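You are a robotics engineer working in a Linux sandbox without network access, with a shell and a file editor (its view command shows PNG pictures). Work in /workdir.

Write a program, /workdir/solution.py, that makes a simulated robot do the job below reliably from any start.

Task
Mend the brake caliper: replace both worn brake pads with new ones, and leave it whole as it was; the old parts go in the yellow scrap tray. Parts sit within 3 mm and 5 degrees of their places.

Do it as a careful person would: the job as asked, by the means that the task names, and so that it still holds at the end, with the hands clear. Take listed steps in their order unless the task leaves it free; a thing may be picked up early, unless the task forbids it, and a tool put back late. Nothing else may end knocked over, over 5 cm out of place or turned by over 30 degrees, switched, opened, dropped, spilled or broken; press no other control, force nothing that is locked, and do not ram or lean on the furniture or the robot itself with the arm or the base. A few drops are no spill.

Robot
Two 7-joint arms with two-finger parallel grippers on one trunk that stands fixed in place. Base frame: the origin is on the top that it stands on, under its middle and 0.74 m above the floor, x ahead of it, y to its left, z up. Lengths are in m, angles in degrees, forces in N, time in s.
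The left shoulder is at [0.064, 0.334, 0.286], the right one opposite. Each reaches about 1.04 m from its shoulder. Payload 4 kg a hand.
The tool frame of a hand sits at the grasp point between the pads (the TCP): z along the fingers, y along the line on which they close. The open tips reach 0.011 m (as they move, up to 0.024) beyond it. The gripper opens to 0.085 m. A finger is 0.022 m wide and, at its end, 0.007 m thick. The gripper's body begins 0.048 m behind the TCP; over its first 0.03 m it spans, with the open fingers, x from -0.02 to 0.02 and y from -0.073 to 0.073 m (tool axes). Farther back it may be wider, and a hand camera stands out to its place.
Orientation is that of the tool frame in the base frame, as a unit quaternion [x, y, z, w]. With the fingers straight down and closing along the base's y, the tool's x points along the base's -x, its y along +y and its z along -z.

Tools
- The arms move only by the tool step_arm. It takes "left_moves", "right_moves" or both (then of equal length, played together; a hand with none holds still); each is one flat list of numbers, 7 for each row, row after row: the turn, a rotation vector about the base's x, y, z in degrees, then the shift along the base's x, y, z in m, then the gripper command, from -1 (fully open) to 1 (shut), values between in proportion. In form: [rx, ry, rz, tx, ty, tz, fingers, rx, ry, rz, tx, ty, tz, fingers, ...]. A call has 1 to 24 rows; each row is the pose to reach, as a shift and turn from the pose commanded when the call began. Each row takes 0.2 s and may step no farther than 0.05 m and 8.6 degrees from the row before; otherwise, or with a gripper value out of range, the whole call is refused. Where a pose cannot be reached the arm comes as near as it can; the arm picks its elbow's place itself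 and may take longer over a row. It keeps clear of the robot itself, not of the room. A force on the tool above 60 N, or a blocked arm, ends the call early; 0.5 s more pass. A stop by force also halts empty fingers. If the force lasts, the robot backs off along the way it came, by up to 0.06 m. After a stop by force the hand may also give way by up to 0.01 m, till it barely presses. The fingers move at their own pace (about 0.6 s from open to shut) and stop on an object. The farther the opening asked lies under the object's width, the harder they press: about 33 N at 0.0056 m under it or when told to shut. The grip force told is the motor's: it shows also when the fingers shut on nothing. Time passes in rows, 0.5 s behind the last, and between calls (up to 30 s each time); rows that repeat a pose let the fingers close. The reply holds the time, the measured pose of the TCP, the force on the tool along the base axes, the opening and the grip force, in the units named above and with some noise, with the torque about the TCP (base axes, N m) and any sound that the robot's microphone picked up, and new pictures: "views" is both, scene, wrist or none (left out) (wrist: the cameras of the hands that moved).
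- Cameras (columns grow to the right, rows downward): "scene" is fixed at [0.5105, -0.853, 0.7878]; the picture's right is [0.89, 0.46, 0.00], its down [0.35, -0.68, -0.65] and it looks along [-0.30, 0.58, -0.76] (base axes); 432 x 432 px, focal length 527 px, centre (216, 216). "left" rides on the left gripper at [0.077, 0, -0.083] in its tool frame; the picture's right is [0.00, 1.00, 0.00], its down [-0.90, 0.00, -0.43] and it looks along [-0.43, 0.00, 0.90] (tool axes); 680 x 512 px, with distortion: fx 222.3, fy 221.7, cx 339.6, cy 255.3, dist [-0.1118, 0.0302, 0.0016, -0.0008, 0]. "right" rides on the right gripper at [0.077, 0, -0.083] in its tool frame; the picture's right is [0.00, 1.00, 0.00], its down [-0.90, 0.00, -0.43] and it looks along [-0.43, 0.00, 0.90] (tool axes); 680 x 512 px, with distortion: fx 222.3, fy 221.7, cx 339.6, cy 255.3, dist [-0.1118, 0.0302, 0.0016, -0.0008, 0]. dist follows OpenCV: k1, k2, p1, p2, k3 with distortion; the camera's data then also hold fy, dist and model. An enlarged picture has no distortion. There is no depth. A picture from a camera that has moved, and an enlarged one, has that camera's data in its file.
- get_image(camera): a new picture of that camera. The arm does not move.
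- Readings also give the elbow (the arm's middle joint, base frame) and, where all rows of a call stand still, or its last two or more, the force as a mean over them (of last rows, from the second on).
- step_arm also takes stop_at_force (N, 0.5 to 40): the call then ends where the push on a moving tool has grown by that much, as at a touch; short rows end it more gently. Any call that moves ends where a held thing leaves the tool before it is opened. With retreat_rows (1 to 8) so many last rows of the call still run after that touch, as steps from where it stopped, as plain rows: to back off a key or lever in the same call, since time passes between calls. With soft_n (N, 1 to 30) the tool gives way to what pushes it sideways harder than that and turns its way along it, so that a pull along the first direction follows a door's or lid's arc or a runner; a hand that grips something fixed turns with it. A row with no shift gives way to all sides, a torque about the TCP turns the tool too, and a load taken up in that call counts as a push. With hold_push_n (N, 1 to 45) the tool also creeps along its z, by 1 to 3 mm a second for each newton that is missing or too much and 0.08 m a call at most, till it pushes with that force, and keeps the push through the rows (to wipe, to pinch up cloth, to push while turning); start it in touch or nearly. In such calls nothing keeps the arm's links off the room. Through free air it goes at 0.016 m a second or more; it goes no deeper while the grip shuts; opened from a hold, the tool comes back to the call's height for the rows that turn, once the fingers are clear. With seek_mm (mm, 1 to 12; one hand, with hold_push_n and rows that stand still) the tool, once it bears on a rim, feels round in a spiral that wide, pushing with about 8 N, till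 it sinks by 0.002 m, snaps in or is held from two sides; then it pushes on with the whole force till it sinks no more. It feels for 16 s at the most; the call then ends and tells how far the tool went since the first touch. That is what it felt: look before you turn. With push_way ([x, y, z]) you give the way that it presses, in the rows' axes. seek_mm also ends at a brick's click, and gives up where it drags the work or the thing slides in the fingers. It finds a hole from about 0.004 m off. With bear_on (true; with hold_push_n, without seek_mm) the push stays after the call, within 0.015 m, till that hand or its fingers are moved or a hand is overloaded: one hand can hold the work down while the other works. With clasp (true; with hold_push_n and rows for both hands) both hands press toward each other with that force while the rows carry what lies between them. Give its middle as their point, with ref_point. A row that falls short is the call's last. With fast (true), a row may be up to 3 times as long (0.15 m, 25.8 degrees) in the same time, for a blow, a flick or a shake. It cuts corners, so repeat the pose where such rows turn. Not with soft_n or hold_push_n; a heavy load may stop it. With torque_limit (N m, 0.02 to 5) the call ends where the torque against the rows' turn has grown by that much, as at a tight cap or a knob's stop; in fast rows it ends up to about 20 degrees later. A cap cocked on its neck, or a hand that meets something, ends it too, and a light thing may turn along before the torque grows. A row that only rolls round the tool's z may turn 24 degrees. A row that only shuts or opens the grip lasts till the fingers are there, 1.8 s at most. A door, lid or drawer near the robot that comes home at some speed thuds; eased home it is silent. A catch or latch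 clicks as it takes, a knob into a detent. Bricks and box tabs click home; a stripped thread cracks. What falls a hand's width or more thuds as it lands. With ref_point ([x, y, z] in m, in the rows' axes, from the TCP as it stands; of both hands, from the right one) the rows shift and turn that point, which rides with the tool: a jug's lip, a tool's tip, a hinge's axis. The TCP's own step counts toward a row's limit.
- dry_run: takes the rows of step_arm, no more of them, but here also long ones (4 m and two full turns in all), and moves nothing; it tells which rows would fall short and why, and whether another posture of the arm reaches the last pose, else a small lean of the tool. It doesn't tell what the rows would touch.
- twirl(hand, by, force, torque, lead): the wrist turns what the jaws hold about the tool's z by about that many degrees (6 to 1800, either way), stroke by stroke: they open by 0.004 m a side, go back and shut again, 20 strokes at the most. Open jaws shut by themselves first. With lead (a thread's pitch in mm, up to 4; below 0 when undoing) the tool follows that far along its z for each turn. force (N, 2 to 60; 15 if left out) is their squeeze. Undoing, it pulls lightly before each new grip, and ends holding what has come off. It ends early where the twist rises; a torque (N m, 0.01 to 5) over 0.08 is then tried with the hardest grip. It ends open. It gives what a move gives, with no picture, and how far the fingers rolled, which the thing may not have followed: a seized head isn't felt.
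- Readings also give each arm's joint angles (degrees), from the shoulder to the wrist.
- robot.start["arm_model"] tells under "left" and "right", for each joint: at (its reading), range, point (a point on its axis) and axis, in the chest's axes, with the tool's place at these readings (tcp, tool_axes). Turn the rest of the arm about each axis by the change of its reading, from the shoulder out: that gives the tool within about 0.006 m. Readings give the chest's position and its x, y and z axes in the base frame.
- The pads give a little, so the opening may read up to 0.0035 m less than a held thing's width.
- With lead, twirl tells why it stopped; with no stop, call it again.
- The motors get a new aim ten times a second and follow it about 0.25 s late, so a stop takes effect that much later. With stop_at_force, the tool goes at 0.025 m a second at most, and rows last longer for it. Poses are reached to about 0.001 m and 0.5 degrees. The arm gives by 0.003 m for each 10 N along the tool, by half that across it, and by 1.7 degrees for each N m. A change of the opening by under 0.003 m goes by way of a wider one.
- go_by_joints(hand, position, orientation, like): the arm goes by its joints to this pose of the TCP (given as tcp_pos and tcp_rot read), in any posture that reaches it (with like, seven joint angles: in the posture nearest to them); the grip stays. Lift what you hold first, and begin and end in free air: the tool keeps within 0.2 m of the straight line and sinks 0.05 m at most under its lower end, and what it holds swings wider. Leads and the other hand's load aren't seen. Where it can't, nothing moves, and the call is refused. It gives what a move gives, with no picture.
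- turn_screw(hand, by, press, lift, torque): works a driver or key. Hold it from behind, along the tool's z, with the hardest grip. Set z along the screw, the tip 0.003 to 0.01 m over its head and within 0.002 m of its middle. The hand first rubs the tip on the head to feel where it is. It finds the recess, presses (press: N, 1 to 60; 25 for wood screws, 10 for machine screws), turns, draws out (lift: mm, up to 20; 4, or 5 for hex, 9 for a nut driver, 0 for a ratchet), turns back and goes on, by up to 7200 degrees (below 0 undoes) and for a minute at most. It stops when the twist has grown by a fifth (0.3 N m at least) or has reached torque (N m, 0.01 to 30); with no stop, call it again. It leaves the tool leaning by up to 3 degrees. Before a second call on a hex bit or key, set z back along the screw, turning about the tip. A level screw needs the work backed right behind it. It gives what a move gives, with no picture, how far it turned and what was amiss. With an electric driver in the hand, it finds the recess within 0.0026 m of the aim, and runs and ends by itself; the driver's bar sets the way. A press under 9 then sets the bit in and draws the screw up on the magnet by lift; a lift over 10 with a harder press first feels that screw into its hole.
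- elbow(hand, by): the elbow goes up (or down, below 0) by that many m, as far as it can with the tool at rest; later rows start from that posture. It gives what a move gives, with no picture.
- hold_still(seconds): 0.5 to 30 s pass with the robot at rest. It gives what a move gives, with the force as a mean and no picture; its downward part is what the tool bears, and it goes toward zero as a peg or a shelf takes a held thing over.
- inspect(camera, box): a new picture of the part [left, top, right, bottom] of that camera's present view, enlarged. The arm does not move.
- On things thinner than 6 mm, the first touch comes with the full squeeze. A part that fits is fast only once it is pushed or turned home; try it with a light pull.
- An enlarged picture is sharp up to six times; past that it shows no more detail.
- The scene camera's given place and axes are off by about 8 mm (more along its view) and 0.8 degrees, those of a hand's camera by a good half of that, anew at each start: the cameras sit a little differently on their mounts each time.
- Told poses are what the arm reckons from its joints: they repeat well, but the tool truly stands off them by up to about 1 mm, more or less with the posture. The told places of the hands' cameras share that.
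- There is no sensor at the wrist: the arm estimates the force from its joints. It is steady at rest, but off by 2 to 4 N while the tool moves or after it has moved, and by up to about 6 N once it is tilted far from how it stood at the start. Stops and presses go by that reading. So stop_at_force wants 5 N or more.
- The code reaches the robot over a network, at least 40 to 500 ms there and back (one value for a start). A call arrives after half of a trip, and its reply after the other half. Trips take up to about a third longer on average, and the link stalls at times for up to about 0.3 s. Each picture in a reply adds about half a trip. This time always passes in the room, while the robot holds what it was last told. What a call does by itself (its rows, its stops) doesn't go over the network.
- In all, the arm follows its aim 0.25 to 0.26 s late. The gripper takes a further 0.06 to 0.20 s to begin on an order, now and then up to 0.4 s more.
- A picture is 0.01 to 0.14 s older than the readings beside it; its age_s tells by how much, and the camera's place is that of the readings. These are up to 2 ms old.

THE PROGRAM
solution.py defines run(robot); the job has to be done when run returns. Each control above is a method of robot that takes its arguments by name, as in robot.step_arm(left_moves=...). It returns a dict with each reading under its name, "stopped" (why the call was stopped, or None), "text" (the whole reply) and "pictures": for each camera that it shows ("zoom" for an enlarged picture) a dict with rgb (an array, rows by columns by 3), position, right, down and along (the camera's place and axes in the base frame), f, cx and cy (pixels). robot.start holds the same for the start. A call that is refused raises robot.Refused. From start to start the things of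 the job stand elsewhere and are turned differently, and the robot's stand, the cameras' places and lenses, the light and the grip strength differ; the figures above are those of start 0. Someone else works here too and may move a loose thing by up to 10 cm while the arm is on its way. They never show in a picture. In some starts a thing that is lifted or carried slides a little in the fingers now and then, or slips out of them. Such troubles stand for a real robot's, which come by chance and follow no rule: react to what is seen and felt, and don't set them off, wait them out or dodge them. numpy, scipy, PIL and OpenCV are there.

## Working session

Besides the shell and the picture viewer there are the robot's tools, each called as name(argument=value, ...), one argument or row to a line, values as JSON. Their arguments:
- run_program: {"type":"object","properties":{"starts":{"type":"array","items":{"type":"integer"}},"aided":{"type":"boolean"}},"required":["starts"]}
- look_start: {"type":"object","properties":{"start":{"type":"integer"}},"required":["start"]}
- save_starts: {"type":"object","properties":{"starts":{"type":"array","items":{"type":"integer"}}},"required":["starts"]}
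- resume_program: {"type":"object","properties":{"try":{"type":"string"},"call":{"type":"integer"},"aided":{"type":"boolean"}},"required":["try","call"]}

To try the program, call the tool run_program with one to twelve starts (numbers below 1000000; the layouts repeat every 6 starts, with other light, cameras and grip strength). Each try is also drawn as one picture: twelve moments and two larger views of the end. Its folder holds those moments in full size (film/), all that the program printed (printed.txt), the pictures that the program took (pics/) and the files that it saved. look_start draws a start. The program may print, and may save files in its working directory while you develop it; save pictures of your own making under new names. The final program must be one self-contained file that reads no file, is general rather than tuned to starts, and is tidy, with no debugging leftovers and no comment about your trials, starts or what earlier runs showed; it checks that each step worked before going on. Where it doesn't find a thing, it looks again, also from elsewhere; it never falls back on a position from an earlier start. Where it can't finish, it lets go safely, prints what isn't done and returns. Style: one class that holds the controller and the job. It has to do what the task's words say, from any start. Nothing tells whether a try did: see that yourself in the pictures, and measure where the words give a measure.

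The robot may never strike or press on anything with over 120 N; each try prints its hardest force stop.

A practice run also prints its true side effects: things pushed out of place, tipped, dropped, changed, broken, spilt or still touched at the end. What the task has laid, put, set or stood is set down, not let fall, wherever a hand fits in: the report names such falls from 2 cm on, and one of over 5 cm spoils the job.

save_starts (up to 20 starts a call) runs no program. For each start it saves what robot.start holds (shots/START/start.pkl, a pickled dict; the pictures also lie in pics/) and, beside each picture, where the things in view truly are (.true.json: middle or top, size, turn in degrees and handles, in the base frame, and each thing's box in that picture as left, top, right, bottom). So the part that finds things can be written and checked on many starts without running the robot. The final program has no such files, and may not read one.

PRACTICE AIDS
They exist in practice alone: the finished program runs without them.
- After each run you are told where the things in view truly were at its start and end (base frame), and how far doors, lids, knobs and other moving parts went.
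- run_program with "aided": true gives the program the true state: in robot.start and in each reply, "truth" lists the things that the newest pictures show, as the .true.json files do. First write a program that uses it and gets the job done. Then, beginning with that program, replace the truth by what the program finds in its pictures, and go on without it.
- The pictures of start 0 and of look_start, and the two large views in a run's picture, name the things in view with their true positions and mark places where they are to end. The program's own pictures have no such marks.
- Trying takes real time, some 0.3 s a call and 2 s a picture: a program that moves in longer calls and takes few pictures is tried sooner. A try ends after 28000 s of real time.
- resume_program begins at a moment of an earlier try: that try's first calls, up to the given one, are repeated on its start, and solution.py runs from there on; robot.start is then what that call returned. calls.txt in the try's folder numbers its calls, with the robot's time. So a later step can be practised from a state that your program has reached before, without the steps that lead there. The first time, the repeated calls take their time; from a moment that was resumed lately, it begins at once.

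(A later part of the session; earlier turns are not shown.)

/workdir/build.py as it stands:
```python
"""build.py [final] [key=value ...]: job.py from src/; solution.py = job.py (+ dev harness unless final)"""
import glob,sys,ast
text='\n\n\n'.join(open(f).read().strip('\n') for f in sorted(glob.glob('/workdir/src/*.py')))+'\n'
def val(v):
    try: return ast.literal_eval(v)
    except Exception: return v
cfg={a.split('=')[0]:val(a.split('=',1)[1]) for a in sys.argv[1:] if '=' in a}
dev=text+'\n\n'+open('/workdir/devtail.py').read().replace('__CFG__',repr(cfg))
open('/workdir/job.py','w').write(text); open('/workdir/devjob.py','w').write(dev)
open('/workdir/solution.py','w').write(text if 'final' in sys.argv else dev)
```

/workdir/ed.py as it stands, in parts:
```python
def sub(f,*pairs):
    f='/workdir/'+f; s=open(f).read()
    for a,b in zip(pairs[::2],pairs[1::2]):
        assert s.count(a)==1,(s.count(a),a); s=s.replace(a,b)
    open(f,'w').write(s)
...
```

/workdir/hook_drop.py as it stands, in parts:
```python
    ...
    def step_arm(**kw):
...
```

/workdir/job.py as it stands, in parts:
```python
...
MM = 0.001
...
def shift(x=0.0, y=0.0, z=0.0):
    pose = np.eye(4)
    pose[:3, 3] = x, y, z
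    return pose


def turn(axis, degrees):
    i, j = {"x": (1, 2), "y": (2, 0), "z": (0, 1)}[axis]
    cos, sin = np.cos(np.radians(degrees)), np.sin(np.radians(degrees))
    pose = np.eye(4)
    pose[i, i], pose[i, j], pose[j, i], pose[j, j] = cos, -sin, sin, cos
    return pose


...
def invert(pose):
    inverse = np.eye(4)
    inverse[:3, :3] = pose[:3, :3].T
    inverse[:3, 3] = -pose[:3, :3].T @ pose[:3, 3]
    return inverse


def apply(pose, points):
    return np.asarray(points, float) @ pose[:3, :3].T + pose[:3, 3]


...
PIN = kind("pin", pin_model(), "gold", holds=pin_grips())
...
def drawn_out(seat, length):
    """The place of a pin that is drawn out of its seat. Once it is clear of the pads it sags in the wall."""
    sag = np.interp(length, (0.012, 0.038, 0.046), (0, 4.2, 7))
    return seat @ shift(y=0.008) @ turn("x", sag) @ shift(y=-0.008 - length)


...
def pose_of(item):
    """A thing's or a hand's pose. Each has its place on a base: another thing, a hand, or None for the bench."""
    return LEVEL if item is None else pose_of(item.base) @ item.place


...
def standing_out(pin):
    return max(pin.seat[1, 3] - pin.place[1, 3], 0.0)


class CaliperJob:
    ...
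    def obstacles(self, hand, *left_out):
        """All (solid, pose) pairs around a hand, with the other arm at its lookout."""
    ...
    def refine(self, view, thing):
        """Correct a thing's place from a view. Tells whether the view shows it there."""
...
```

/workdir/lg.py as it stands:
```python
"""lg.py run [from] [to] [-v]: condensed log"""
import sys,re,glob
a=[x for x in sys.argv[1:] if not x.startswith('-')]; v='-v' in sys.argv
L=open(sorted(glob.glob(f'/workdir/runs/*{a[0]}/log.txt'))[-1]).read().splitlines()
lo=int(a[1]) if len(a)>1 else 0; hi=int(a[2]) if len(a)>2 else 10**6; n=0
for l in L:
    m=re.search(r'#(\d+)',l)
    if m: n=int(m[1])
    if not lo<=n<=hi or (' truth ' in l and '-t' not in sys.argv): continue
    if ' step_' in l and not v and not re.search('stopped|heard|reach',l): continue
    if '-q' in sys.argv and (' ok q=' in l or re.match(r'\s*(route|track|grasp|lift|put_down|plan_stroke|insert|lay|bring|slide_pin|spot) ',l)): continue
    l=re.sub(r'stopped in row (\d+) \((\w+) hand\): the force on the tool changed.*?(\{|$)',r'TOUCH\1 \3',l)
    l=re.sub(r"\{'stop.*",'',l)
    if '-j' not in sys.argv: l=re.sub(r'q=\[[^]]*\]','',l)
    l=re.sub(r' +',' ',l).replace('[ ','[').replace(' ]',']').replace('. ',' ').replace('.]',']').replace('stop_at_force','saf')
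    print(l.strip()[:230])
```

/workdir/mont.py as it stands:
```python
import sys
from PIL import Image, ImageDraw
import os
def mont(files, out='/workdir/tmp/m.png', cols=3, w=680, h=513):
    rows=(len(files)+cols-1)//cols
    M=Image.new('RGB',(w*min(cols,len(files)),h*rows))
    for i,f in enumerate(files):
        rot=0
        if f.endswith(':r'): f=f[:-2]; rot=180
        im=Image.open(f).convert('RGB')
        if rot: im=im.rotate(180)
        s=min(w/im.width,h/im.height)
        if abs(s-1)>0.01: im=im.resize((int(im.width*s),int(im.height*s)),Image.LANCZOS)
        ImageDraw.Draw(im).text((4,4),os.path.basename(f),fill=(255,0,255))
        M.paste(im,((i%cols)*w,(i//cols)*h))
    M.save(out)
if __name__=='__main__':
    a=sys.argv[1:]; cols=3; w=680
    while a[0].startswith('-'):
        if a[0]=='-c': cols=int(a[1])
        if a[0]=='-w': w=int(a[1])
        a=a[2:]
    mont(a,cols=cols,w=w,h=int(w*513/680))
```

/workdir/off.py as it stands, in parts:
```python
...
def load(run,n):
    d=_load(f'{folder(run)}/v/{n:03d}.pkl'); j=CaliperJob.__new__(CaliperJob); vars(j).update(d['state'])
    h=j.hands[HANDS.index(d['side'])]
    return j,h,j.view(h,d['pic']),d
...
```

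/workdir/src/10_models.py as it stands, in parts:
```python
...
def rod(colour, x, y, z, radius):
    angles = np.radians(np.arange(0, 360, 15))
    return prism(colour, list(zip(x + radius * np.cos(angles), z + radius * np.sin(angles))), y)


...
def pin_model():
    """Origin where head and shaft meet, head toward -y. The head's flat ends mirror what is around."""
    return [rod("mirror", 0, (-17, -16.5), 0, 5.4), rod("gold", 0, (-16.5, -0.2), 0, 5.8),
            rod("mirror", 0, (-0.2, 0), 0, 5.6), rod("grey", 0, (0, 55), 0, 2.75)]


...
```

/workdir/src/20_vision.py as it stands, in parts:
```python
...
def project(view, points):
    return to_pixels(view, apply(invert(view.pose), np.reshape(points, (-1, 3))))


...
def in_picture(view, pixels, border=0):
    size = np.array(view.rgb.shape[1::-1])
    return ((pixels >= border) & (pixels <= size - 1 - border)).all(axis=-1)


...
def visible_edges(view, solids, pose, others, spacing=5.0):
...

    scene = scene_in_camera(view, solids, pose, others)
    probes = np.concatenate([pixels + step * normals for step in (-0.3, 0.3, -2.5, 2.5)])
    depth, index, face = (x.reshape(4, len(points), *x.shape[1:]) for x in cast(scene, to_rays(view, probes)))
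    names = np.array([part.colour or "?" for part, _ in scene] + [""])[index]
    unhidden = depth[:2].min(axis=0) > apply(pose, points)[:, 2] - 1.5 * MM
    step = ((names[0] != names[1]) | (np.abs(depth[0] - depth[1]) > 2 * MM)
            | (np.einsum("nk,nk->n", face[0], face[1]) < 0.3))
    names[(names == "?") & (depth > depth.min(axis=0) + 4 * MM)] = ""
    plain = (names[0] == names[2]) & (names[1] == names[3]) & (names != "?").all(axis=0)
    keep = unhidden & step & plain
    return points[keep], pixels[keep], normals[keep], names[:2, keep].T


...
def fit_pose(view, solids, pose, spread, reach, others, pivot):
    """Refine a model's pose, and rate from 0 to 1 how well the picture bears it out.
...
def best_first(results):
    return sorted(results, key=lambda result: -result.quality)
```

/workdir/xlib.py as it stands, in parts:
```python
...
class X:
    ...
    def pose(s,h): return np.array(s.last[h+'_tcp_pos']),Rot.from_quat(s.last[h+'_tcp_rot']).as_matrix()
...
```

View /workdir/tmp/m.png

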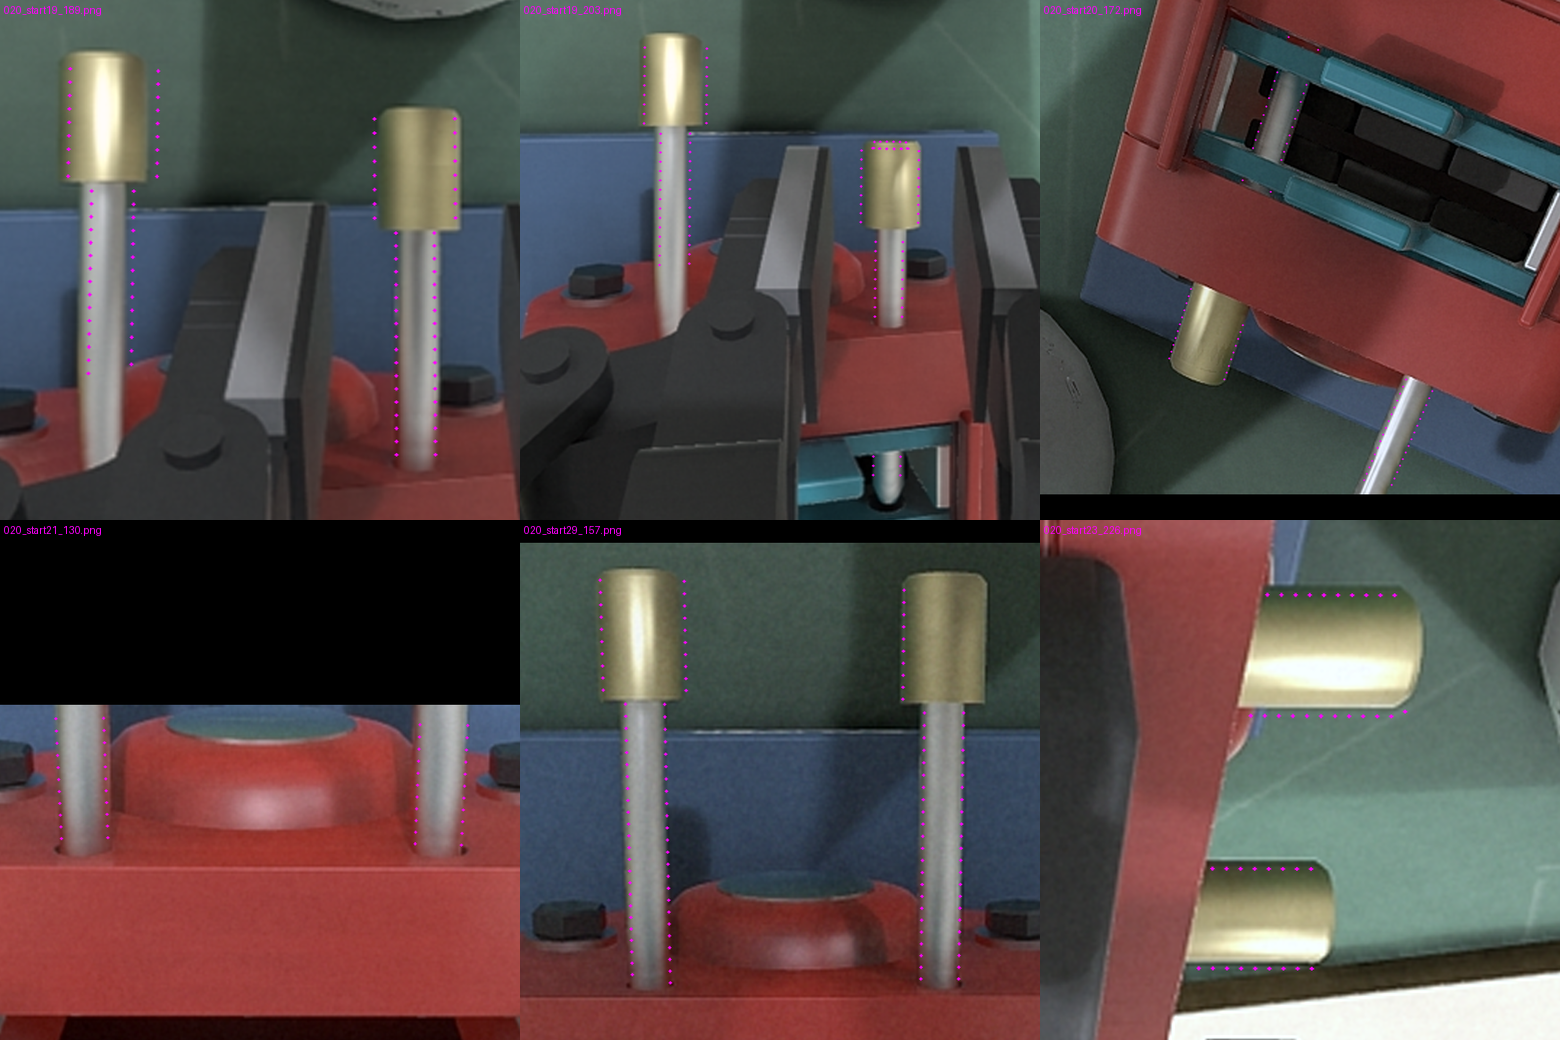

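```bash
cd /workdir && cat ed.py | head -30; cat > tmp/e.py <<'E'
from ed import *
sub('10_models.py','''    return [rod("mirror", 0, (-17, -16.5), 0, 5.4), rod("gold", 0, (-16.5, -0.2), 0, 5.8),
            rod("mirror", 0, (-0.2, 0), 0, 5.6), rod("grey", 0, (0, 55), 0, 2.75)]''',
'''    return [rod("mirror", 0, (-17, 0), 0, 5.5), rod("gold", 0, (-16.95, -0.05), 0, 5.8), rod("grey", 0, (0, 55), 0, 2.75)]''')
sub('20_vision.py','''    names[(names == "?") & (depth > depth.min(axis=0) + 4 * MM)] = ""
''','''    names[(names == "?") & (depth > depth.min(axis=0) + 4 * MM)] = ""
    names[:2] = np.where(names[:2] == "mirror", names[2:], names[:2])
''')
E
python3 - < tmp/e.py && python3 build.py && cat > tmp/ps.py <<'E'
from off import *
import re,pickle
from multiprocessing import Pool
def truepins(d):
    tr=d['truth']; c=[t for t in tr if 'caliper' in t['name'] and 'centre' in t][0]
    C=shift(c['centre'][0],c['centre'][1],0)@turn('z',c['yaw'])
    P=sorted([apply(invert(C),t['centre'])*1e3 for t in tr if 'pin' in t['name'] and 'centre' in t],key=lambda p:p[0])
    return [-11.1-p[1] for p in P]
def one(a):
    run,n=a; out=[]
    j,h,v,d=load(run,n); j.active=h; j.refine(v,j.caliper); base=pose_of(j.caliper)
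    for pin,true in zip(j.pins,truepins(d)):
        T=base@drawn_out(pin.seat,true/1e3)
        if not in_picture(v,project(v,apply(T,[(0,0,0),(0,-.017,0)])),15).all(): continue
        others=j.obstacles(h,pin)
        pivot,spread=shift(y=0.008+standing_out(pin)),(0.0003,0.002,0.0001,0.2,0,3)
        fits=[fit_pose(v,PIN.solids,base@drawn_out(pin.seat,l),spread,0.004,others,pivot) for l in np.arange(0,0.05,0.006)]
        b=best_first(fits)[0]; L=(pin.seat[1,3]-(invert(base)@b.pose)[1,3])*1e3
        eye=apply(invert(T),v.pose[:3,3]); 
        out.append((run,n,true,L-true,b.quality,eye[1]/np.linalg.norm(eye),np.linalg.norm(eye)))
    return out
old=pickle.load(open('tmp/pinstat.pkl','rb'))
items=sorted({(r[0],r[1]) for r in old if abs(r[5])<.7 or r[1]%3==0})
with Pool(2) as p: R=sum(p.map(one,items,4),[])
pickle.dump(R,open('tmp/pinstat2.pkl','wb'))
A=np.array([r[2:] for r in R]); np.set_printoptions(precision=2,suppress=True)
for lo,hi in ((-1,-.6),(-.6,-.4),(-.4,-.2),(-.2,0),(0,.2),(.2,.35),(.35,.5),(.5,.65),(.65,.8),(.8,1)):
    for ql,qh in ((.5,.65),(.65,1.1)):
        m=(A[:,3]>=lo)&(A[:,3]<hi)&(A[:,2]>ql)&(A[:,2]<=qh)
        tot=((A[:,3]>=lo)&(A[:,3]<hi)).sum()
        if m.any(): print(f'cos {lo:5.2f}..{hi:5.2f} q>{ql} n={m.sum():3d}/{tot} err pct',np.percentile(A[m,1],[0,5,25,50,75,95,100]).round(1))
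for r in R:
    if abs(r[3])>1.5 and r[4]>.5 and abs(r[5])<.65: print(r[0],r[1],np.array(r[2:]))
E
time python3 - < tmp/ps.py
```

```text
def sub(f,*pairs):
    f='/workdir/'+f; s=open(f).read()
    for a,b in zip(pairs[::2],pairs[1::2]):
        assert s.count(a)==1,(s.count(a),a); s=s.replace(a,b)
    open(f,'w').write(s)
def func(f,name,new):
    """replace def/method `name` by the text new ('' deletes)"""
    import re
    f='/workdir/'+f; L=open(f).read().split('\n')
    i=next(k for k,l in enumerate(L) if re.match(r'( {4})?def '+name+r'\(',l)); ind=len(L[i])-len(L[i].lstrip())
    j=next((k for k in range(i+1,len(L)) if L[k].strip() and len(L[k])-len(L[k].lstrip())<=ind),len(L))
    if L[i-1].strip().startswith('@'): i-=1
    if new:
        while not L[j-1].strip(): j-=1
    L[i:j]=new.strip('\n').split('\n') if new else []
    open(f,'w').write('\n'.join(L))Traceback (most recent call last):
  File "<stdin>", line 2, in <module>
  File "/workdir/ed.py", line 2, in sub
    f='/workdir/'+f; s=open(f).read()
                       ~~~~^^^
FileNotFoundError: [Errno 2] No such file or directory: '/workdir/10_models.py'
bash: tmp/ps.py: No such file or directory

real	0m0.001s
user	0m0.000s
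sys	0m0.000s
```

```bash
cd /workdir && sed -i "s#sub('#sub('src/#" tmp/e.py && python3 - < tmp/e.py && python3 build.py; cat > tmp/ps.py <<'E'
from off import *
import re,pickle
from multiprocessing import Pool
def truepins(d):
    tr=d['truth']; c=[t for t in tr if 'caliper' in t['name'] and 'centre' in t][0]
    C=shift(c['centre'][0],c['centre'][1],0)@turn('z',c['yaw'])
    P=sorted([apply(invert(C),t['centre'])*1e3 for t in tr if 'pin' in t['name'] and 'centre' in t],key=lambda p:p[0])
    return [-11.1-p[1] for p in P]
def one(a):
    run,n=a; out=[]
    j,h,v,d=load(run,n); j.active=h; j.refine(v,j.caliper); base=pose_of(j.caliper)
    for pin,true in zip(j.pins,truepins(d)):
        T=base@drawn_out(pin.seat,true/1e3)
        if not in_picture(v,project(v,apply(T,[(0,0,0),(0,-.017,0)])),15).all(): continue
        others=j.obstacles(h,pin)
        pivot,spread=shift(y=0.008+standing_out(pin)),(0.0003,0.002,0.0001,0.2,0,3)
        fits=[fit_pose(v,PIN.solids,base@drawn_out(pin.seat,l),spread,0.004,others,pivot) for l in np.arange(0,0.05,0.006)]
        b=best_first(fits)[0]; L=(pin.seat[1,3]-(invert(base)@b.pose)[1,3])*1e3
        eye=apply(invert(T),v.pose[:3,3]); 
        out.append((run,n,true,L-true,b.quality,eye[1]/np.linalg.norm(eye),np.linalg.norm(eye)))
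    return out
old=pickle.load(open('tmp/pinstat.pkl','rb'))
items=sorted({(r[0],r[1]) for r in old if abs(r[5])<.7 or r[1]%3==0})
with Pool(2) as p: R=sum(p.map(one,items,4),[])
pickle.dump(R,open('tmp/pinstat2.pkl','wb'))
A=np.array([r[2:] for r in R]); np.set_printoptions(precision=2,suppress=True)
for lo,hi in ((-1,-.6),(-.6,-.4),(-.4,-.2),(-.2,0),(0,.2),(.2,.35),(.35,.5),(.5,.65),(.65,.8),(.8,1)):
    for ql,qh in ((.5,.65),(.65,1.1)):
        m=(A[:,3]>=lo)&(A[:,3]<hi)&(A[:,2]>ql)&(A[:,2]<=qh)
        tot=((A[:,3]>=lo)&(A[:,3]<hi)).sum()
        if m.any(): print(f'cos {lo:5.2f}..{hi:5.2f} q>{ql} n={m.sum():3d}/{tot} err pct',np.percentile(A[m,1],[0,5,25,50,75,95,100]).round(1))
for r in R:
    if abs(r[3])>1.5 and r[4]>.5 and abs(r[5])<.65: print(r[0],r[1],np.array(r[2:]))
E
time python3 - < tmp/ps.py
```

```text
cos -1.00..-0.60 q>0.5 n=  7/45 err pct [-1.5 -0.9  0.4  1.1  1.5  1.7  1.8]
cos -1.00..-0.60 q>0.65 n= 21/45 err pct [-1.1 -1.1 -0.3  0.7  1.2  1.7  2. ]
cos -0.60..-0.40 q>0.5 n=  1/31 err pct [1.2 1.2 1.2 1.2 1.2 1.2 1.2]
cos -0.60..-0.40 q>0.65 n= 29/31 err pct [-1.  -0.9 -0.   0.4  0.6  0.9  0.9]
cos -0.40..-0.20 q>0.65 n= 24/24 err pct [-0.6 -0.3  0.2  0.4  0.6  0.9  1.3]
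cos -0.20.. 0.00 q>0.65 n= 22/22 err pct [-0.5 -0.4 -0.3  0.2  0.8  1.1  1.4]
cos  0.00.. 0.20 q>0.5 n=  2/42 err pct [ 0.5  1.3  4.7  8.9 13.1 16.4 17.3]
cos  0.00.. 0.20 q>0.65 n= 34/42 err pct [-0.9 -0.5 -0.3 -0.   0.2  0.6  0.7]
cos  0.20.. 0.35 q>0.65 n= 25/25 err pct [-0.6 -0.6 -0.3 -0.2  0.   0.4  0.8]
cos  0.35.. 0.50 q>0.5 n=  1/25 err pct [-0.6 -0.6 -0.6 -0.6 -0.6 -0.6 -0.6]
cos  0.35.. 0.50 q>0.65 n= 19/25 err pct [-0.8 -0.6 -0.5 -0.4  0.4  1.4  1.7]
cos  0.50.. 0.65 q>0.65 n= 12/18 err pct [-0.8 -0.8  0.   1.3  1.8  3.9  5.9]
cos  0.65.. 0.80 q>0.5 n=  1/19 err pct [17.2 17.2 17.2 17.2 17.2 17.2 17.2]
cos  0.65.. 0.80 q>0.65 n=  3/19 err pct [-1.2 -1.2 -1.2 -1.1  0.4  1.6  1.9]
cos  0.80.. 1.00 q>0.5 n=  6/48 err pct [-10.8 -10.5  -7.7  -0.9   1.9  13.6  17.2]
cos  0.80.. 1.00 q>0.65 n= 14/48 err pct [-1.2 -0.4  1.4  2.1  3.6  4.6  5.1]
020_start20 159 [40.47  1.65  0.95  0.49  0.14]
020_start20 161 [40.47  1.94  0.97  0.54  0.12]
020_start20 161 [39.48  2.33  0.92  0.58  0.11]
020_start21 169 [39.02  1.75  0.93  0.62  0.17]
020_start22 49 [-0.51  1.65  0.68 -0.62  0.17]
020_start22 188 [-0.6   1.66  0.68 -0.62  0.17]
020_start23 199 [40.57  1.58  0.95  0.54  0.14]
020_start26 171 [40.39  5.86  0.79  0.63  0.15]
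020_start31 241 [-0.02 17.26  0.52  0.17  0.18]
real	5m29.117s
user	10m47.896s
sys	0m0.861s
```

```bash
cd /workdir && for s in 18 20 21 22 23 26 29 31; do echo "-- $s"; grep -h -B1 -A1 "heard\|snap" runs/020_start$s/log.txt | grep -v refine | sed 's/q=\[[^]]*\]//' | cut -c1-220; done; echo; sed -n '/STEP 6/,/STEP 7/p' runs/020_start22/log.txt | sed 's/q=\[[^]]*\]//' | tail -22| cut -c1-200; tail -25 runs/020_start22/printed.txt; ls runs/020_start22
```

```text
-- 18
   lift right cover 
     #33 step_15 r t=51.8 p=[ 226.9 -292.7  203.9] F=[1.4 1.9 -1.2] gap=36.0  stop_at_force=25  {'head pan, tilt': [-23.8, 64.9], 'heard': 'pop'}
--
       #200 step_6 r t=355.0 p=[ 227.8 -293.2  135.4] F=[0.1 0.8 0.1] gap=36.0  stop_at_force=7  {'head pan, tilt': [-23.8, 64.9]}
       #201 step_6 r t=356.9 p=[ 227.4 -293.6  132.4] F=[-0.1 1.3 -0.6] gap=36.0  stop_at_force=15 stopped in row 6 (right hand): the force on the tool changed by as much as was asked; the  {'head pan, tilt': [-23.8, 64.
     #202 step_1 r t=357.9 p=[ 228.  -292.6  132.2] F=[0.5 0.5 0.1] gap=44.9   {'head pan, tilt': [-23.8, 64.9]}
-- 20
   lift left cover 
     #33 step_15 l t=60.7 p=[208.3 275.2 205.1] F=[-0.7 0.9 -2.1] gap=35.9  stop_at_force=25  {'heard': 'pop'}
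--
       #204 step_5 l t=437.4 p=[208.5 274.8 138. ] F=[-0.9 1.5 2.0] gap=35.9  stop_at_force=7  
       #205 step_6 l t=439.4 p=[208.5 275.2 134.6] F=[-0.8 0.5 1.6] gap=35.9  stop_at_force=15 stopped in row 6 (left hand): the force on the tool changed by as much as was asked; the c {'heard': 'snap'}
     #206 step_1 l t=441.2 p=[208.7 274.8 134.6] F=[-0.8 1.2 0.8] gap=44.8   
-- 21
   lift left cover 
     #35 step_15 l t=53.4 p=[321.5 210.8 202.1] F=[0.3 0.8 0.7] gap=36.0  stop_at_force=25  {'heard': 'pop'}
--
       #210 step_5 l t=373.2 p=[320.2 210.8 133.8] F=[1.9 -0.2 -0.8] gap=36.0  stop_at_force=7  
       #211 step_5 l t=374.9 p=[320.8 211.1 131. ] F=[1.4 -0.1 2.1] gap=36.0  stop_at_force=15 stopped in row 5 (left hand): the force on the tool changed by as much as was asked; the c {'heard': 'snap'}
     #212 step_1 l t=375.9 p=[320.1 211.4 130.6] F=[1.3 -0.2 0.2] gap=44.8   
-- 22
   lift right cover 
     #33 step_15 r t=53.8 p=[ 208.5 -303.   204.1] F=[-0.5 -0.4 -1.4] gap=35.8  stop_at_force=25  {'heard': 'pop'}
-- 23
   lift left cover 
     #33 step_15 l t=55.5 p=[203.1 242.9 205. ] F=[0.1 1.1 -1.3] gap=36.0  stop_at_force=25  {'heard': 'pop'}
--
       #222 step_5 l t=406.6 p=[202.8 242.8 137.1] F=[-0.1 0.0 0.7] gap=36.0  stop_at_force=7  
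       #223 step_5 l t=408.1 p=[202.7 243.2 134.5] F=[-1.3 -0.7 -0.1] gap=36.0  stop_at_force=15 stopped in row 5 (left hand): the force on the tool changed by as much as was asked; the c {'heard': 'snap'}
     #224 step_1 l t=409.7 p=[202.7 243.3 134.6] F=[-1.0 -0.7 0.4] gap=44.8   
-- 26
   lift left cover 
     #33 step_15 l t=54.3 p=[210.7 272.9 204.2] F=[1.3 -0.6 -0.5] gap=35.8  stop_at_force=25  {'heard': 'pop'}
--
       #203 step_5 l t=394.9 p=[211.4 269.9 134.4] F=[1.2 1.8 -0.1] gap=35.8  stop_at_force=7  
       #204 step_6 l t=396.6 p=[211.5 270.4 131.3] F=[1.5 1.5 0.8] gap=35.8  stop_at_force=15 stopped in row 5 (left hand): the force on the tool changed by as much as was asked; the c {'heard': 'snap'}
     #205 step_1 l t=397.8 p=[212.2 268.9 131.4] F=[1.2 0.0 0.2] gap=44.8   
-- 29
   lift left cover 
     #33 step_15 l t=61.5 p=[202.5 241.8 204.1] F=[-0.2 2.7 -0.9] gap=35.9  stop_at_force=25  {'heard': 'pop'}
--
       #226 step_6 l t=461.5 p=[202.6 241.6 134.5] F=[0.3 1.9 -0.9] gap=35.9  stop_at_force=7  
       #227 step_5 l t=463.4 p=[202.7 241.8 132.2] F=[-0.1 0.7 -0.7] gap=35.9  stop_at_force=15 stopped in row 5 (left hand): the force on the tool changed by as much as was asked; the c {'heard': 'snap'}
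     #228 step_1 l t=465.0 p=[202.1 241.  132.5] F=[0.1 1.9 0.0] gap=44.7   
-- 31
   lift left cover 
     #33 step_15 l t=50.6 p=[200.8 255.7 203.9] F=[-0.4 0.8 0.9] gap=35.9  stop_at_force=25  {'heard': 'pop'}
--
       #246 step_6 l t=427.5 p=[199.9 254.9 136.4] F=[4.7 3.1 0.5] gap=35.9  stop_at_force=7  
       #247 step_5 l t=429.0 p=[200.1 255.4 134.1] F=[5.5 4.1 1.0] gap=35.9  stop_at_force=15 stopped in row 5 (left hand): the force on the tool changed by as much as was asked; the c {'heard': 'snap'}
     #248 step_1 l t=429.9 p=[200.  253.9 134.1] F=[2.5 2.2 0.0] gap=44.8   

     #214 refine cover ok q=0.98 cm=1.00 q0=0.98 d=[-1.8 -0.8  0.5  0.   0.3  0.1] place=[   1.9    0.1   27.9 -174.     0.2   45.4]
   route cover  
   -> right w=36 cost=0.4 held to caliper [  0.   0. 106.] up [  0.   0. 100.] z [ -6. -49. -87.] cpu 0
   put_down right cover  
     #215 step_2 r t=397.4 p=[  80.5 -188.6  135.6] F=[0.7 -0.2 -0.9] gap=35.8   
     #216 step_5 r t=399.8 p=[ 208.1 -297.5  202.2] F=[0.0 0.4 1.4] gap=35.8   
     #217 refine cover ok q=0.96 cm=1.00 q0=0.96 d=[ 0.1  0.3  0.5  0.4  0.6 -0.5] place=[   1.8   -0.2   27.4 -173.6   -0.5   44.4]
     #217 refine caliper ok q=0.93 cm=0.98 q0=0.93 d=[-1.4 -0.9 -0.9  0.   0.1  0.1] place=[ 207.2 -311.9   -0.2    0.     0.1   83.2]
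     insert right cover  
       #218 step_16 r t=405.2 p=[ 208.2 -300.7  138.2] F=[-0.2 1.0 1.0] gap=35.8  stop_at_force=15  
       #219 refine cover ok q=0.99 cm=1.00 q0=0.99 d=[ 0.2 -0.3 -0.3 -0.3 -0.9  0.5] place=[   2.1    0.1   27.6 -173.7    0.2   45.8]
       #219 refine caliper ok q=0.96 cm=0.93 q0=0.96 d=[ 0.1 -0.1  0.1  0.  -0.1  0. ] place=[ 207.3 -311.8   -0.1    0.1    0.1   83.2]
       #220 step_4 r t=407.6 p=[ 208.3 -300.3  139.3] F=[1.0 0.6 0.3] gap=35.8  stop_at_force=15  
       #221 refine cover ok q=1.00 cm=1.00 q0=1.00 d=[ 0.  -0.1 -0.  -0.2  0.   0. ] place=[   2.1    0.1   27.6 -173.9    0.1   45.9]
       #221 refine caliper ok q=0.98 cm=0.99 q0=0.98 d=[ 0.   0.   0.3 -0.  -0.  -0. ] place=[ 207.3 -311.8    0.2    0.1    0.1   83.2]
       #222 step_6 r t=410.3 p=[ 209.2 -300.2  134.4] F=[-0.2 -0.2 1.4] gap=35.8  stop_at_force=7  
       #223 step_6 r t=412.1 p=[ 208.6 -300.5  131.5] F=[0.3 -0.6 2.3] gap=35.8  stop_at_force=15 stopped in row 6 (right hand): the force on the tool changed by as much as was asked; the  
     #224 step_1 r t=413.3 p=[ 209.3 -299.5  131.5] F=[0.0 -0.2 1.0] gap=44.8   
     #225 step_5 r t=414.9 p=[ 211.2 -282.1  161.7] F=[0.4 -0.1 0.1] gap=44.8   
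     #226 refine caliper ok q=0.96 cm=0.98 q0=0.96 d=[ 0.2  0.1  0.2  0.  -0.   0. ] place=[ 207.3 -311.6    0.4    0.1    0.1   83.2]
     #226 refine cover ok q=1.00 cm=1.00 q0=1.00 d=[-0.5 -0.3 -0.2 -0.1 -0.1 -0.2] place=[ -0.5  -0.3 105.8  -0.1  -0.1  -0.2]
 === STEP 7 after call 226: check the scrap tray
c
calls.txt
film
film.png
log.txt
o
pics
printed.txt
solution.py
v
```

```bash
cd /workdir && cat > solution.py <<'E'
import numpy as np
def run(robot):
    h='right'
    def go(dz,n=3,**k):
        r=robot.step_arm(**{h+'_moves':[0,0,0,0,0,dz,1]*n},**k)
        print(dz,round(r[h+'_tcp_pos'][2]*1e3,1),r[h+'_wrist_force'][2],[v for k,v in r.items() if 'mean' in k and h in k],r.get('heard',''),bool(r['stopped']))
    go(0)
    for i in range(8): go(0.001)
    for i in range(12): go(-0.001)
E
```

```text
(no output)
```

resume_program(
  try="020_start22",
  call=223,
)

```text
start 22: the program ran to its end; ended at 439 s after 21 calls; force stops 0; side effects: brk caliper is still touched; brk cover is still touched; picture: runs/021_start22/film.png
truly, at the start (base frame, m): brake caliper middle [0.208, -0.311, 0.056], turned 83.0 degrees; new brake pad middle [0.26, -0.584, 0.039], turned 87.0 degrees; new brake pad middle [0.17, -0.579, 0.039], turned 87.0 degrees; pad pin middle [0.216, -0.333, 0.098], turned 83.0 degrees; pad pin middle [0.221, -0.292, 0.098], turned 83.0 degrees; dust cover middle [0.208, -0.311, 0.116], turned 83.0 degrees; yellow scrap tray top [0.206, -0.013, 0.004], turned 84.0 degrees; brake pad board middle [0.207, -0.581, 0.016], turned 87.0 degrees
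truly, at the end (base frame, m): brake caliper middle [0.208, -0.311, 0.056], turned 83.0 degrees; new brake pad middle [0.201, -0.31, 0.09], turned 83.0 degrees; new brake pad middle [0.214, -0.312, 0.09], turned -97.0 degrees; pad pin middle [0.216, -0.332, 0.098], turned 83.0 degrees; pad pin middle [0.221, -0.291, 0.098], turned 83.0 degrees; dust cover middle [0.208, -0.311, 0.116], turned 83.0 degrees; worn brake pad middle [0.169, -0.009, 0.007], turned -96.0 degrees; worn brake pad middle [0.244, -0.015, 0.007], turned -126.0 degrees; yellow scrap tray top [0.206, -0.013, 0.004], turned 84.0 degrees; brake pad board middle [0.207, -0.581, 0.016], turned 87.0 degrees; yellow scrap tray middle [0.206, -0.013, 0.02], turned 84.0 degrees; brake caliper leaflet middle [-0.118, -0.298, 0.133], turned 94.0 degrees
0 131.4 1.2 [[-0.5, -1.43, 1.45]]  False
0.001 132.6 1.5 [[-1.48, -1.04, 1.07]]  False
0.001 133.5 0.2 [[-0.56, 0.26, 0.38]]  False
0.001 134.3 -0.1 [[1.19, 0.02, -0.15]]  False
0.001 135.3 -0.4 [[1.15, -0.25, -0.45]]  False
0.001 136.2 -0.2 [[0.78, -0.07, 0.24]]  False
0.001 137.1 -0.5 [[0.69, 0.56, -0.45]]  False
0.001 138.1 0.0 [[1.69, 0.46, -0.26]]  False
0.001 139.5 -0.9 [[0.68, 0.23, -0.98]]  False
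-0.001 138.4 0.3 [[0.55, 0.05, 0.68]]  False
-0.001 137.3 1.4 [[0.25, 0.4, 1.59]]  False
-0.001 136.3 1.7 [[0.7, -0.49, 1.79]]  False
-0.001 135.5 2.2 [[-0.16, -0.04, 2.2]]  False
-0.001 134.3 1.3 [[-1.18, 0.25, 1.08]]  False
-0.001 133.0 0.8 [[0.17, -0.18, 0.65]]  False
-0.001 132.5 2.7 [[0.78, -0.3, 2.93]]  False
-0.001 131.4 2.2 [[-0.26, -0.88, 2.21]]  False
-0.001 131.4 6.0 [[-1.06, -1.12, 5.99]]  False
-0.001 131.4 8.4 [[-1.27, -1.41, 8.67]] snap False
-0.001 131.4 10.9 [[-1.3, -1.59, 11.44]]  False
-0.001 131.4 17.1 [[-2.61, -0.9, 15.84]]  False
```

```bash
cd /workdir
cat > solution.py <<'E'
import numpy as np
def run(robot):
    h='right'
    def go(dz,n=3,**k):
        r=robot.step_arm(**{h+'_moves':[0,0,0,0,0,dz,1]*n},**k)
        print(dz,round(r['time_s'],1),np.round(np.array(r[h+'_tcp_pos'])*1e3,1),[v for k,v in r.items() if 'mean' in k and h in k],r.get('heard',''),bool(r['stopped']))
        return r
    r=go(0); print([k for k in r if 'mean' in k])
    r=go(0,8,hold_push_n=14,push_way=[0,0,-1]); print(r['text'][:300])
    go(0)
    for i in range(8): go(0.001)
    for i in range(7): go(-0.001)
    go(-0.005,5)
    go(0.005)
E
```

```text
(no output)
```

resume_program(
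  try="020_start22",
  call=223,
)

```text
start 22: the program ran to its end; ended at 439 s after 20 calls; force stops 0; side effects: brk caliper is still touched; brk cover is still touched; picture: runs/022_start22/film.png
truly, at the start (base frame, m): brake caliper middle [0.208, -0.311, 0.056], turned 83.0 degrees; new brake pad middle [0.26, -0.584, 0.039], turned 87.0 degrees; new brake pad middle [0.17, -0.579, 0.039], turned 87.0 degrees; pad pin middle [0.216, -0.333, 0.098], turned 83.0 degrees; pad pin middle [0.221, -0.292, 0.098], turned 83.0 degrees; dust cover middle [0.208, -0.311, 0.116], turned 83.0 degrees; yellow scrap tray top [0.206, -0.013, 0.004], turned 84.0 degrees; brake pad board middle [0.207, -0.581, 0.016], turned 87.0 degrees
truly, at the end (base frame, m): brake caliper middle [0.208, -0.311, 0.056], turned 83.0 degrees; pad pin middle [0.216, -0.332, 0.098], turned 83.0 degrees; pad pin middle [0.221, -0.291, 0.098], turned 83.0 degrees; dust cover middle [0.208, -0.311, 0.116], turned 83.0 degrees; worn brake pad middle [0.169, -0.009, 0.007], turned -96.0 degrees; worn brake pad middle [0.244, -0.015, 0.007], turned -126.0 degrees; yellow scrap tray top [0.206, -0.013, 0.004], turned 84.0 degrees; brake pad board middle [0.207, -0.581, 0.016], turned 87.0 degrees; yellow scrap tray middle [0.206, -0.013, 0.02], turned 84.0 degrees; brake caliper leaflet middle [-0.118, -0.298, 0.133], turned 94.0 degrees
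0 413.3 [ 209.  -300.   131.4] [[-0.5, -1.43, 1.45]]  False
['left_mean force', 'right_mean force']
0 415.6 [ 208.5 -300.4  131.4] [[-2.17, -1.58, 13.02]] snap False
time_s: 415.6
left_tcp_pos: [0.3601, 0.2497, 0.4701]
left_tcp_rot: [1.0, -0.003, 0.0, 0.001]
left_wrist_force: [0.2, -0.2, -0.9]
left_mean force: [-0.3, -0.15, -0.96]
left_ft_torque: [0.13, 0.02, -0.06]
left_finger_gap: 0.0851
left_finger_force: 0.0
left_joint angles: [45.6, -0.2, 31.1, 76.7, 0.0, 1
0 416.8 [ 208.5 -300.4  131.4] [[-2.17, -0.53, 11.86]]  False
0.001 418.1 [ 208.5 -300.4  131.4] [[-2.07, -0.59, 8.66]]  False
0.001 419.3 [ 208.5 -300.4  131.4] [[-1.78, -0.74, 5.66]]  False
0.001 420.6 [ 208.5 -300.4  131.4] [[-1.57, -0.76, 2.18]]  False
0.001 421.8 [ 209.  -300.4  132.5] [[0.1, -1.19, 0.72]] pop False
0.001 423.1 [ 209.  -300.4  132.5] [[0.95, -1.39, 1.17]]  False
0.001 424.3 [ 209.2 -300.2  134.1] [[-0.3, -1.02, 0.03]]  False
0.001 425.6 [ 209.1 -300.3  134.8] [[0.1, 0.09, -0.7]]  False
0.001 426.8 [ 209.3 -299.9  135.5] [[0.45, -0.32, -0.33]]  False
-0.001 428.0 [ 208.9 -300.4  134.7] [[0.08, -0.04, 0.42]]  False
-0.001 429.3 [ 208.9 -300.4  134.7] [[-0.87, -0.16, 0.56]]  False
-0.001 430.5 [ 209.  -300.3  133.5] [[1.17, 0.01, 0.37]]  False
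-0.001 431.8 [ 209.2 -300.5  132.7] [[1.38, -0.36, 2.04]]  False
-0.001 433.1 [ 208.9 -300.4  131.5] [[-0.84, 0.15, 1.75]]  False
-0.001 434.3 [ 209.1 -300.2  131.5] [[-2.61, -0.32, 5.24]]  False
-0.001 435.6 [ 209.  -300.3  131.4] [[-1.02, 0.47, 8.75]]  False
-0.005 437.2 [ 208.9 -300.3  131.4] [[-0.99, -0.39, 25.1]] snap False
0.005 438.5 [ 208.8 -300.5  131.4] [[-2.28, -0.19, 10.09]]  False
```

```bash
cd /workdir && grep -oh "'heard': [^}]*" runs/*/log.txt | sort | uniq -c; python3 lg.py 020_start22 140 205 2>/dev/null | grep -v refine | cut -c1-150; cat > solution.py <<'E'
import numpy as np
def run(robot):
    h='right'
    def go(dz,n=3,**k):
        r=robot.step_arm(**{h+'_moves':[0,0,0,0,0,dz,1]*n},**k)
        print(dz,round(r['time_s'],1),np.round(np.array(r[h+'_tcp_pos'])*1e3,1),[v for k,v in r.items() if 'mean' in k and h in k],r.get('heard',''),bool(r['stopped']))
        return r
    go(0)
    for f in (10,20): go(0,10,hold_push_n=f,push_way=[0,0,-1])
    for i in range(5): go(0.002)
E
```

```text
     29 'heard': 'pop'
     13 'heard': 'snap'
      1 'heard': 'snap', 'stopped in row 4 (right hand)': "the force on the tool changed by as much as was asked; the commanded pose now lies on the row's line, as far along as the tool got"
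      3 'heard': 'thud'
lift right new pad
#147 step_15 r t=264.1 p=[164.7 -578.4 126.5] F=[-0.1 1.3 -0.3] gap=0.0 saf=25 stopped in row 11 (right hand): the held thing left the tool; the comma
!! InterruptedError the new pad keeps slipping out of the fingers
locate new pad
#150 hold_0 r t=269.9 p=[171.3 -546.6 180.2] F=[1.0 -0.4 -0.8] gap=30.1 seconds=0.5
spot right new pad
#153 found new pad q=0.87 [171 -577 38] up [0 1 100] pad board cpu 8 TRUE (201 -310 90 y83 t0) (170 -578 39 y87 t1)
bring new pad
route new pad
-> right w=22 cost=0.3 z=[25 -2 -97] to caliper [-0 -9 60] up [0 0 100] z [-26 3 -97] cpu 0
grasp right new pad
lift right new pad
route new pad
-> right w=22 cost=0.3 held to caliper [-0 -9 60] up [0 0 100] z [-25 3 -97] cpu 0
put_down right new pad
insert right new pad
#171 step_22 r t=316.7 p=[220.5 -312.1 132.3] F=[0.1 0.6 1.6] gap=22.1 saf=8 TOUCH21
=== STEP 5 after call 174: push the pins home
slide_pin pin
plan_stroke pin
-> right [-0 -17 18] z [0 9 -100] cost=0.5 0.0 cpu 0
grasp right pin
#185 step_8 r t=343.7 p=[249.3 -336.1 116] F=[3.1 -1.7 -0.9] gap=11.2 saf=8 TOUCH8
slide_pin pin
plan_stroke pin
-> right [-0 -18 18] z [0 17 -98] cost=0.5 0.0 cpu 0
grasp right pin
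#199 step_8 r t=371.7 p=[257.2 -295.7 115.8] F=[2.6 0.7 -4.9] gap=11.2 saf=8 TOUCH8
=== STEP 6 after call 202: put the cover back on
bring cover
route cover
-> right w=36 cost=0.4 z=[-0 -50 -87] to caliper [0 0 106] up [0 0 100] z [-6 -50 -87] cpu 0
grasp right cover
```

resume_program(
  try="020_start22",
  call=171,
)

```text
start 22: the program ran to its end; ended at 330 s after 8 calls; force stops 0; side effects: brk pad is still touched; picture: runs/023_start22/film.png
truly, at the start (base frame, m): brake caliper middle [0.208, -0.311, 0.056], turned 83.0 degrees; new brake pad middle [0.26, -0.584, 0.039], turned 87.0 degrees; new brake pad middle [0.17, -0.579, 0.039], turned 87.0 degrees; pad pin middle [0.216, -0.333, 0.098], turned 83.0 degrees; pad pin middle [0.221, -0.292, 0.098], turned 83.0 degrees; dust cover middle [0.208, -0.311, 0.116], turned 83.0 degrees; yellow scrap tray top [0.206, -0.013, 0.004], turned 84.0 degrees; brake pad board middle [0.207, -0.581, 0.016], turned 87.0 degrees
truly, at the end (base frame, m): brake caliper middle [0.208, -0.311, 0.056], turned 83.0 degrees; new brake pad middle [0.201, -0.31, 0.09], turned 83.0 degrees; new brake pad middle [0.214, -0.312, 0.094], turned -97.0 degrees; pad pin middle [0.255, -0.338, 0.096], turned 83.0 degrees; pad pin middle [0.261, -0.296, 0.096], turned 83.0 degrees; dust cover middle [0.08, -0.198, 0.01], turned 90.0 degrees; worn brake pad middle [0.169, -0.009, 0.007], turned -96.0 degrees; worn brake pad middle [0.244, -0.015, 0.007], turned -126.0 degrees; yellow scrap tray top [0.206, -0.013, 0.004], turned 84.0 degrees; brake pad board middle [0.207, -0.581, 0.016], turned 87.0 degrees; yellow scrap tray middle [0.206, -0.013, 0.02], turned 84.0 degrees; brake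 caliper leaflet middle [-0.118, -0.298, 0.133], turned 94.0 degrees
0 317.9 [ 220.3 -312.   132.3] [[-0.08, 0.66, 1.73]]  False
0 320.6 [ 220.3 -311.9  132.3] [[-0.56, 0.32, 8.22]]  False
0 323.2 [ 220.7 -311.9  132. ] [[-0.3, -0.41, 17.79]]  False
0.002 324.5 [ 220.6 -311.9  132. ] [[0.47, 0.6, 13.74]]  False
0.002 325.8 [ 220.6 -311.8  132. ] [[0.57, -1.93, 6.69]]  False
0.002 327.0 [ 220.  -312.5  132. ] [[-0.38, -1.04, -0.07]]  False
0.002 328.2 [ 219.9 -312.5  134.3] [[-0.1, -0.16, -1.72]]  False
0.002 329.5 [ 220.  -312.1  136.1] [[0.34, -0.03, -2.2]]  False
```

```bash
cd /workdir && cat > solution.py <<'E'
import numpy as np
def run(robot):
    h='right'; w=np.array([-0.9925,0.122,0])
    def go(d,n=3,**k):
        r=robot.step_arm(**{h+'_moves':[0,0,0,*(d*w).tolist(),1]*n},**k)
        print(d,round(r['time_s'],1),round(np.array(r[h+'_tcp_pos'])@w*1e3,1),round(r[h+'_mean force']@w,1),r.get('heard',''),bool(r['stopped']))
        return r
    go(0)
    for f in (6,9,11): go(0,12,hold_push_n=f,push_way=w.tolist())
    for i in range(6): go(-0.001)
E
```

```text
(no output)
```

resume_program(
  try="020_start22",
  call=185,
)

```text
start 22: the program ran to its end; ended at 362 s after 10 calls; force stops 0; side effects: brk pin is still touched; picture: runs/024_start22/film.png
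truly, at the start (base frame, m): brake caliper middle [0.208, -0.311, 0.056], turned 83.0 degrees; new brake pad middle [0.26, -0.584, 0.039], turned 87.0 degrees; new brake pad middle [0.17, -0.579, 0.039], turned 87.0 degrees; pad pin middle [0.216, -0.333, 0.098], turned 83.0 degrees; pad pin middle [0.221, -0.292, 0.098], turned 83.0 degrees; dust cover middle [0.208, -0.311, 0.116], turned 83.0 degrees; yellow scrap tray top [0.206, -0.013, 0.004], turned 84.0 degrees; brake pad board middle [0.207, -0.581, 0.016], turned 87.0 degrees
truly, at the end (base frame, m): brake caliper middle [0.208, -0.311, 0.056], turned 83.0 degrees; new brake pad middle [0.201, -0.31, 0.09], turned 83.0 degrees; new brake pad middle [0.214, -0.312, 0.09], turned -97.0 degrees; pad pin middle [0.216, -0.332, 0.098], turned 83.0 degrees; pad pin middle [0.261, -0.296, 0.096], turned 83.0 degrees; dust cover middle [0.08, -0.198, 0.01], turned 90.0 degrees; worn brake pad middle [0.169, -0.009, 0.007], turned -96.0 degrees; worn brake pad middle [0.244, -0.015, 0.007], turned -126.0 degrees; yellow scrap tray top [0.206, -0.013, 0.004], turned 84.0 degrees; brake pad board middle [0.207, -0.581, 0.016], turned 87.0 degrees; yellow scrap tray middle [0.206, -0.013, 0.02], turned 84.0 degrees; brake caliper leaflet middle [-0.118, -0.298, 0.133], turned 94.0 degrees
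0 345.0 -288.3 -2.1  False
0 348.0 -288.2 -5.6  False
0 351.1 -288.1 -8.9  False
0 354.2 -288.1 -10.7  False
-0.001 355.4 -288.1 -8.8  False
-0.001 356.6 -288.1 -7.7  False
-0.001 357.9 -288.1 -7.3  False
-0.001 359.4 -288.2 -4.9  False
-0.001 360.6 -288.2 -3.8  False
-0.001 361.9 -288.3 -1.6  False
```

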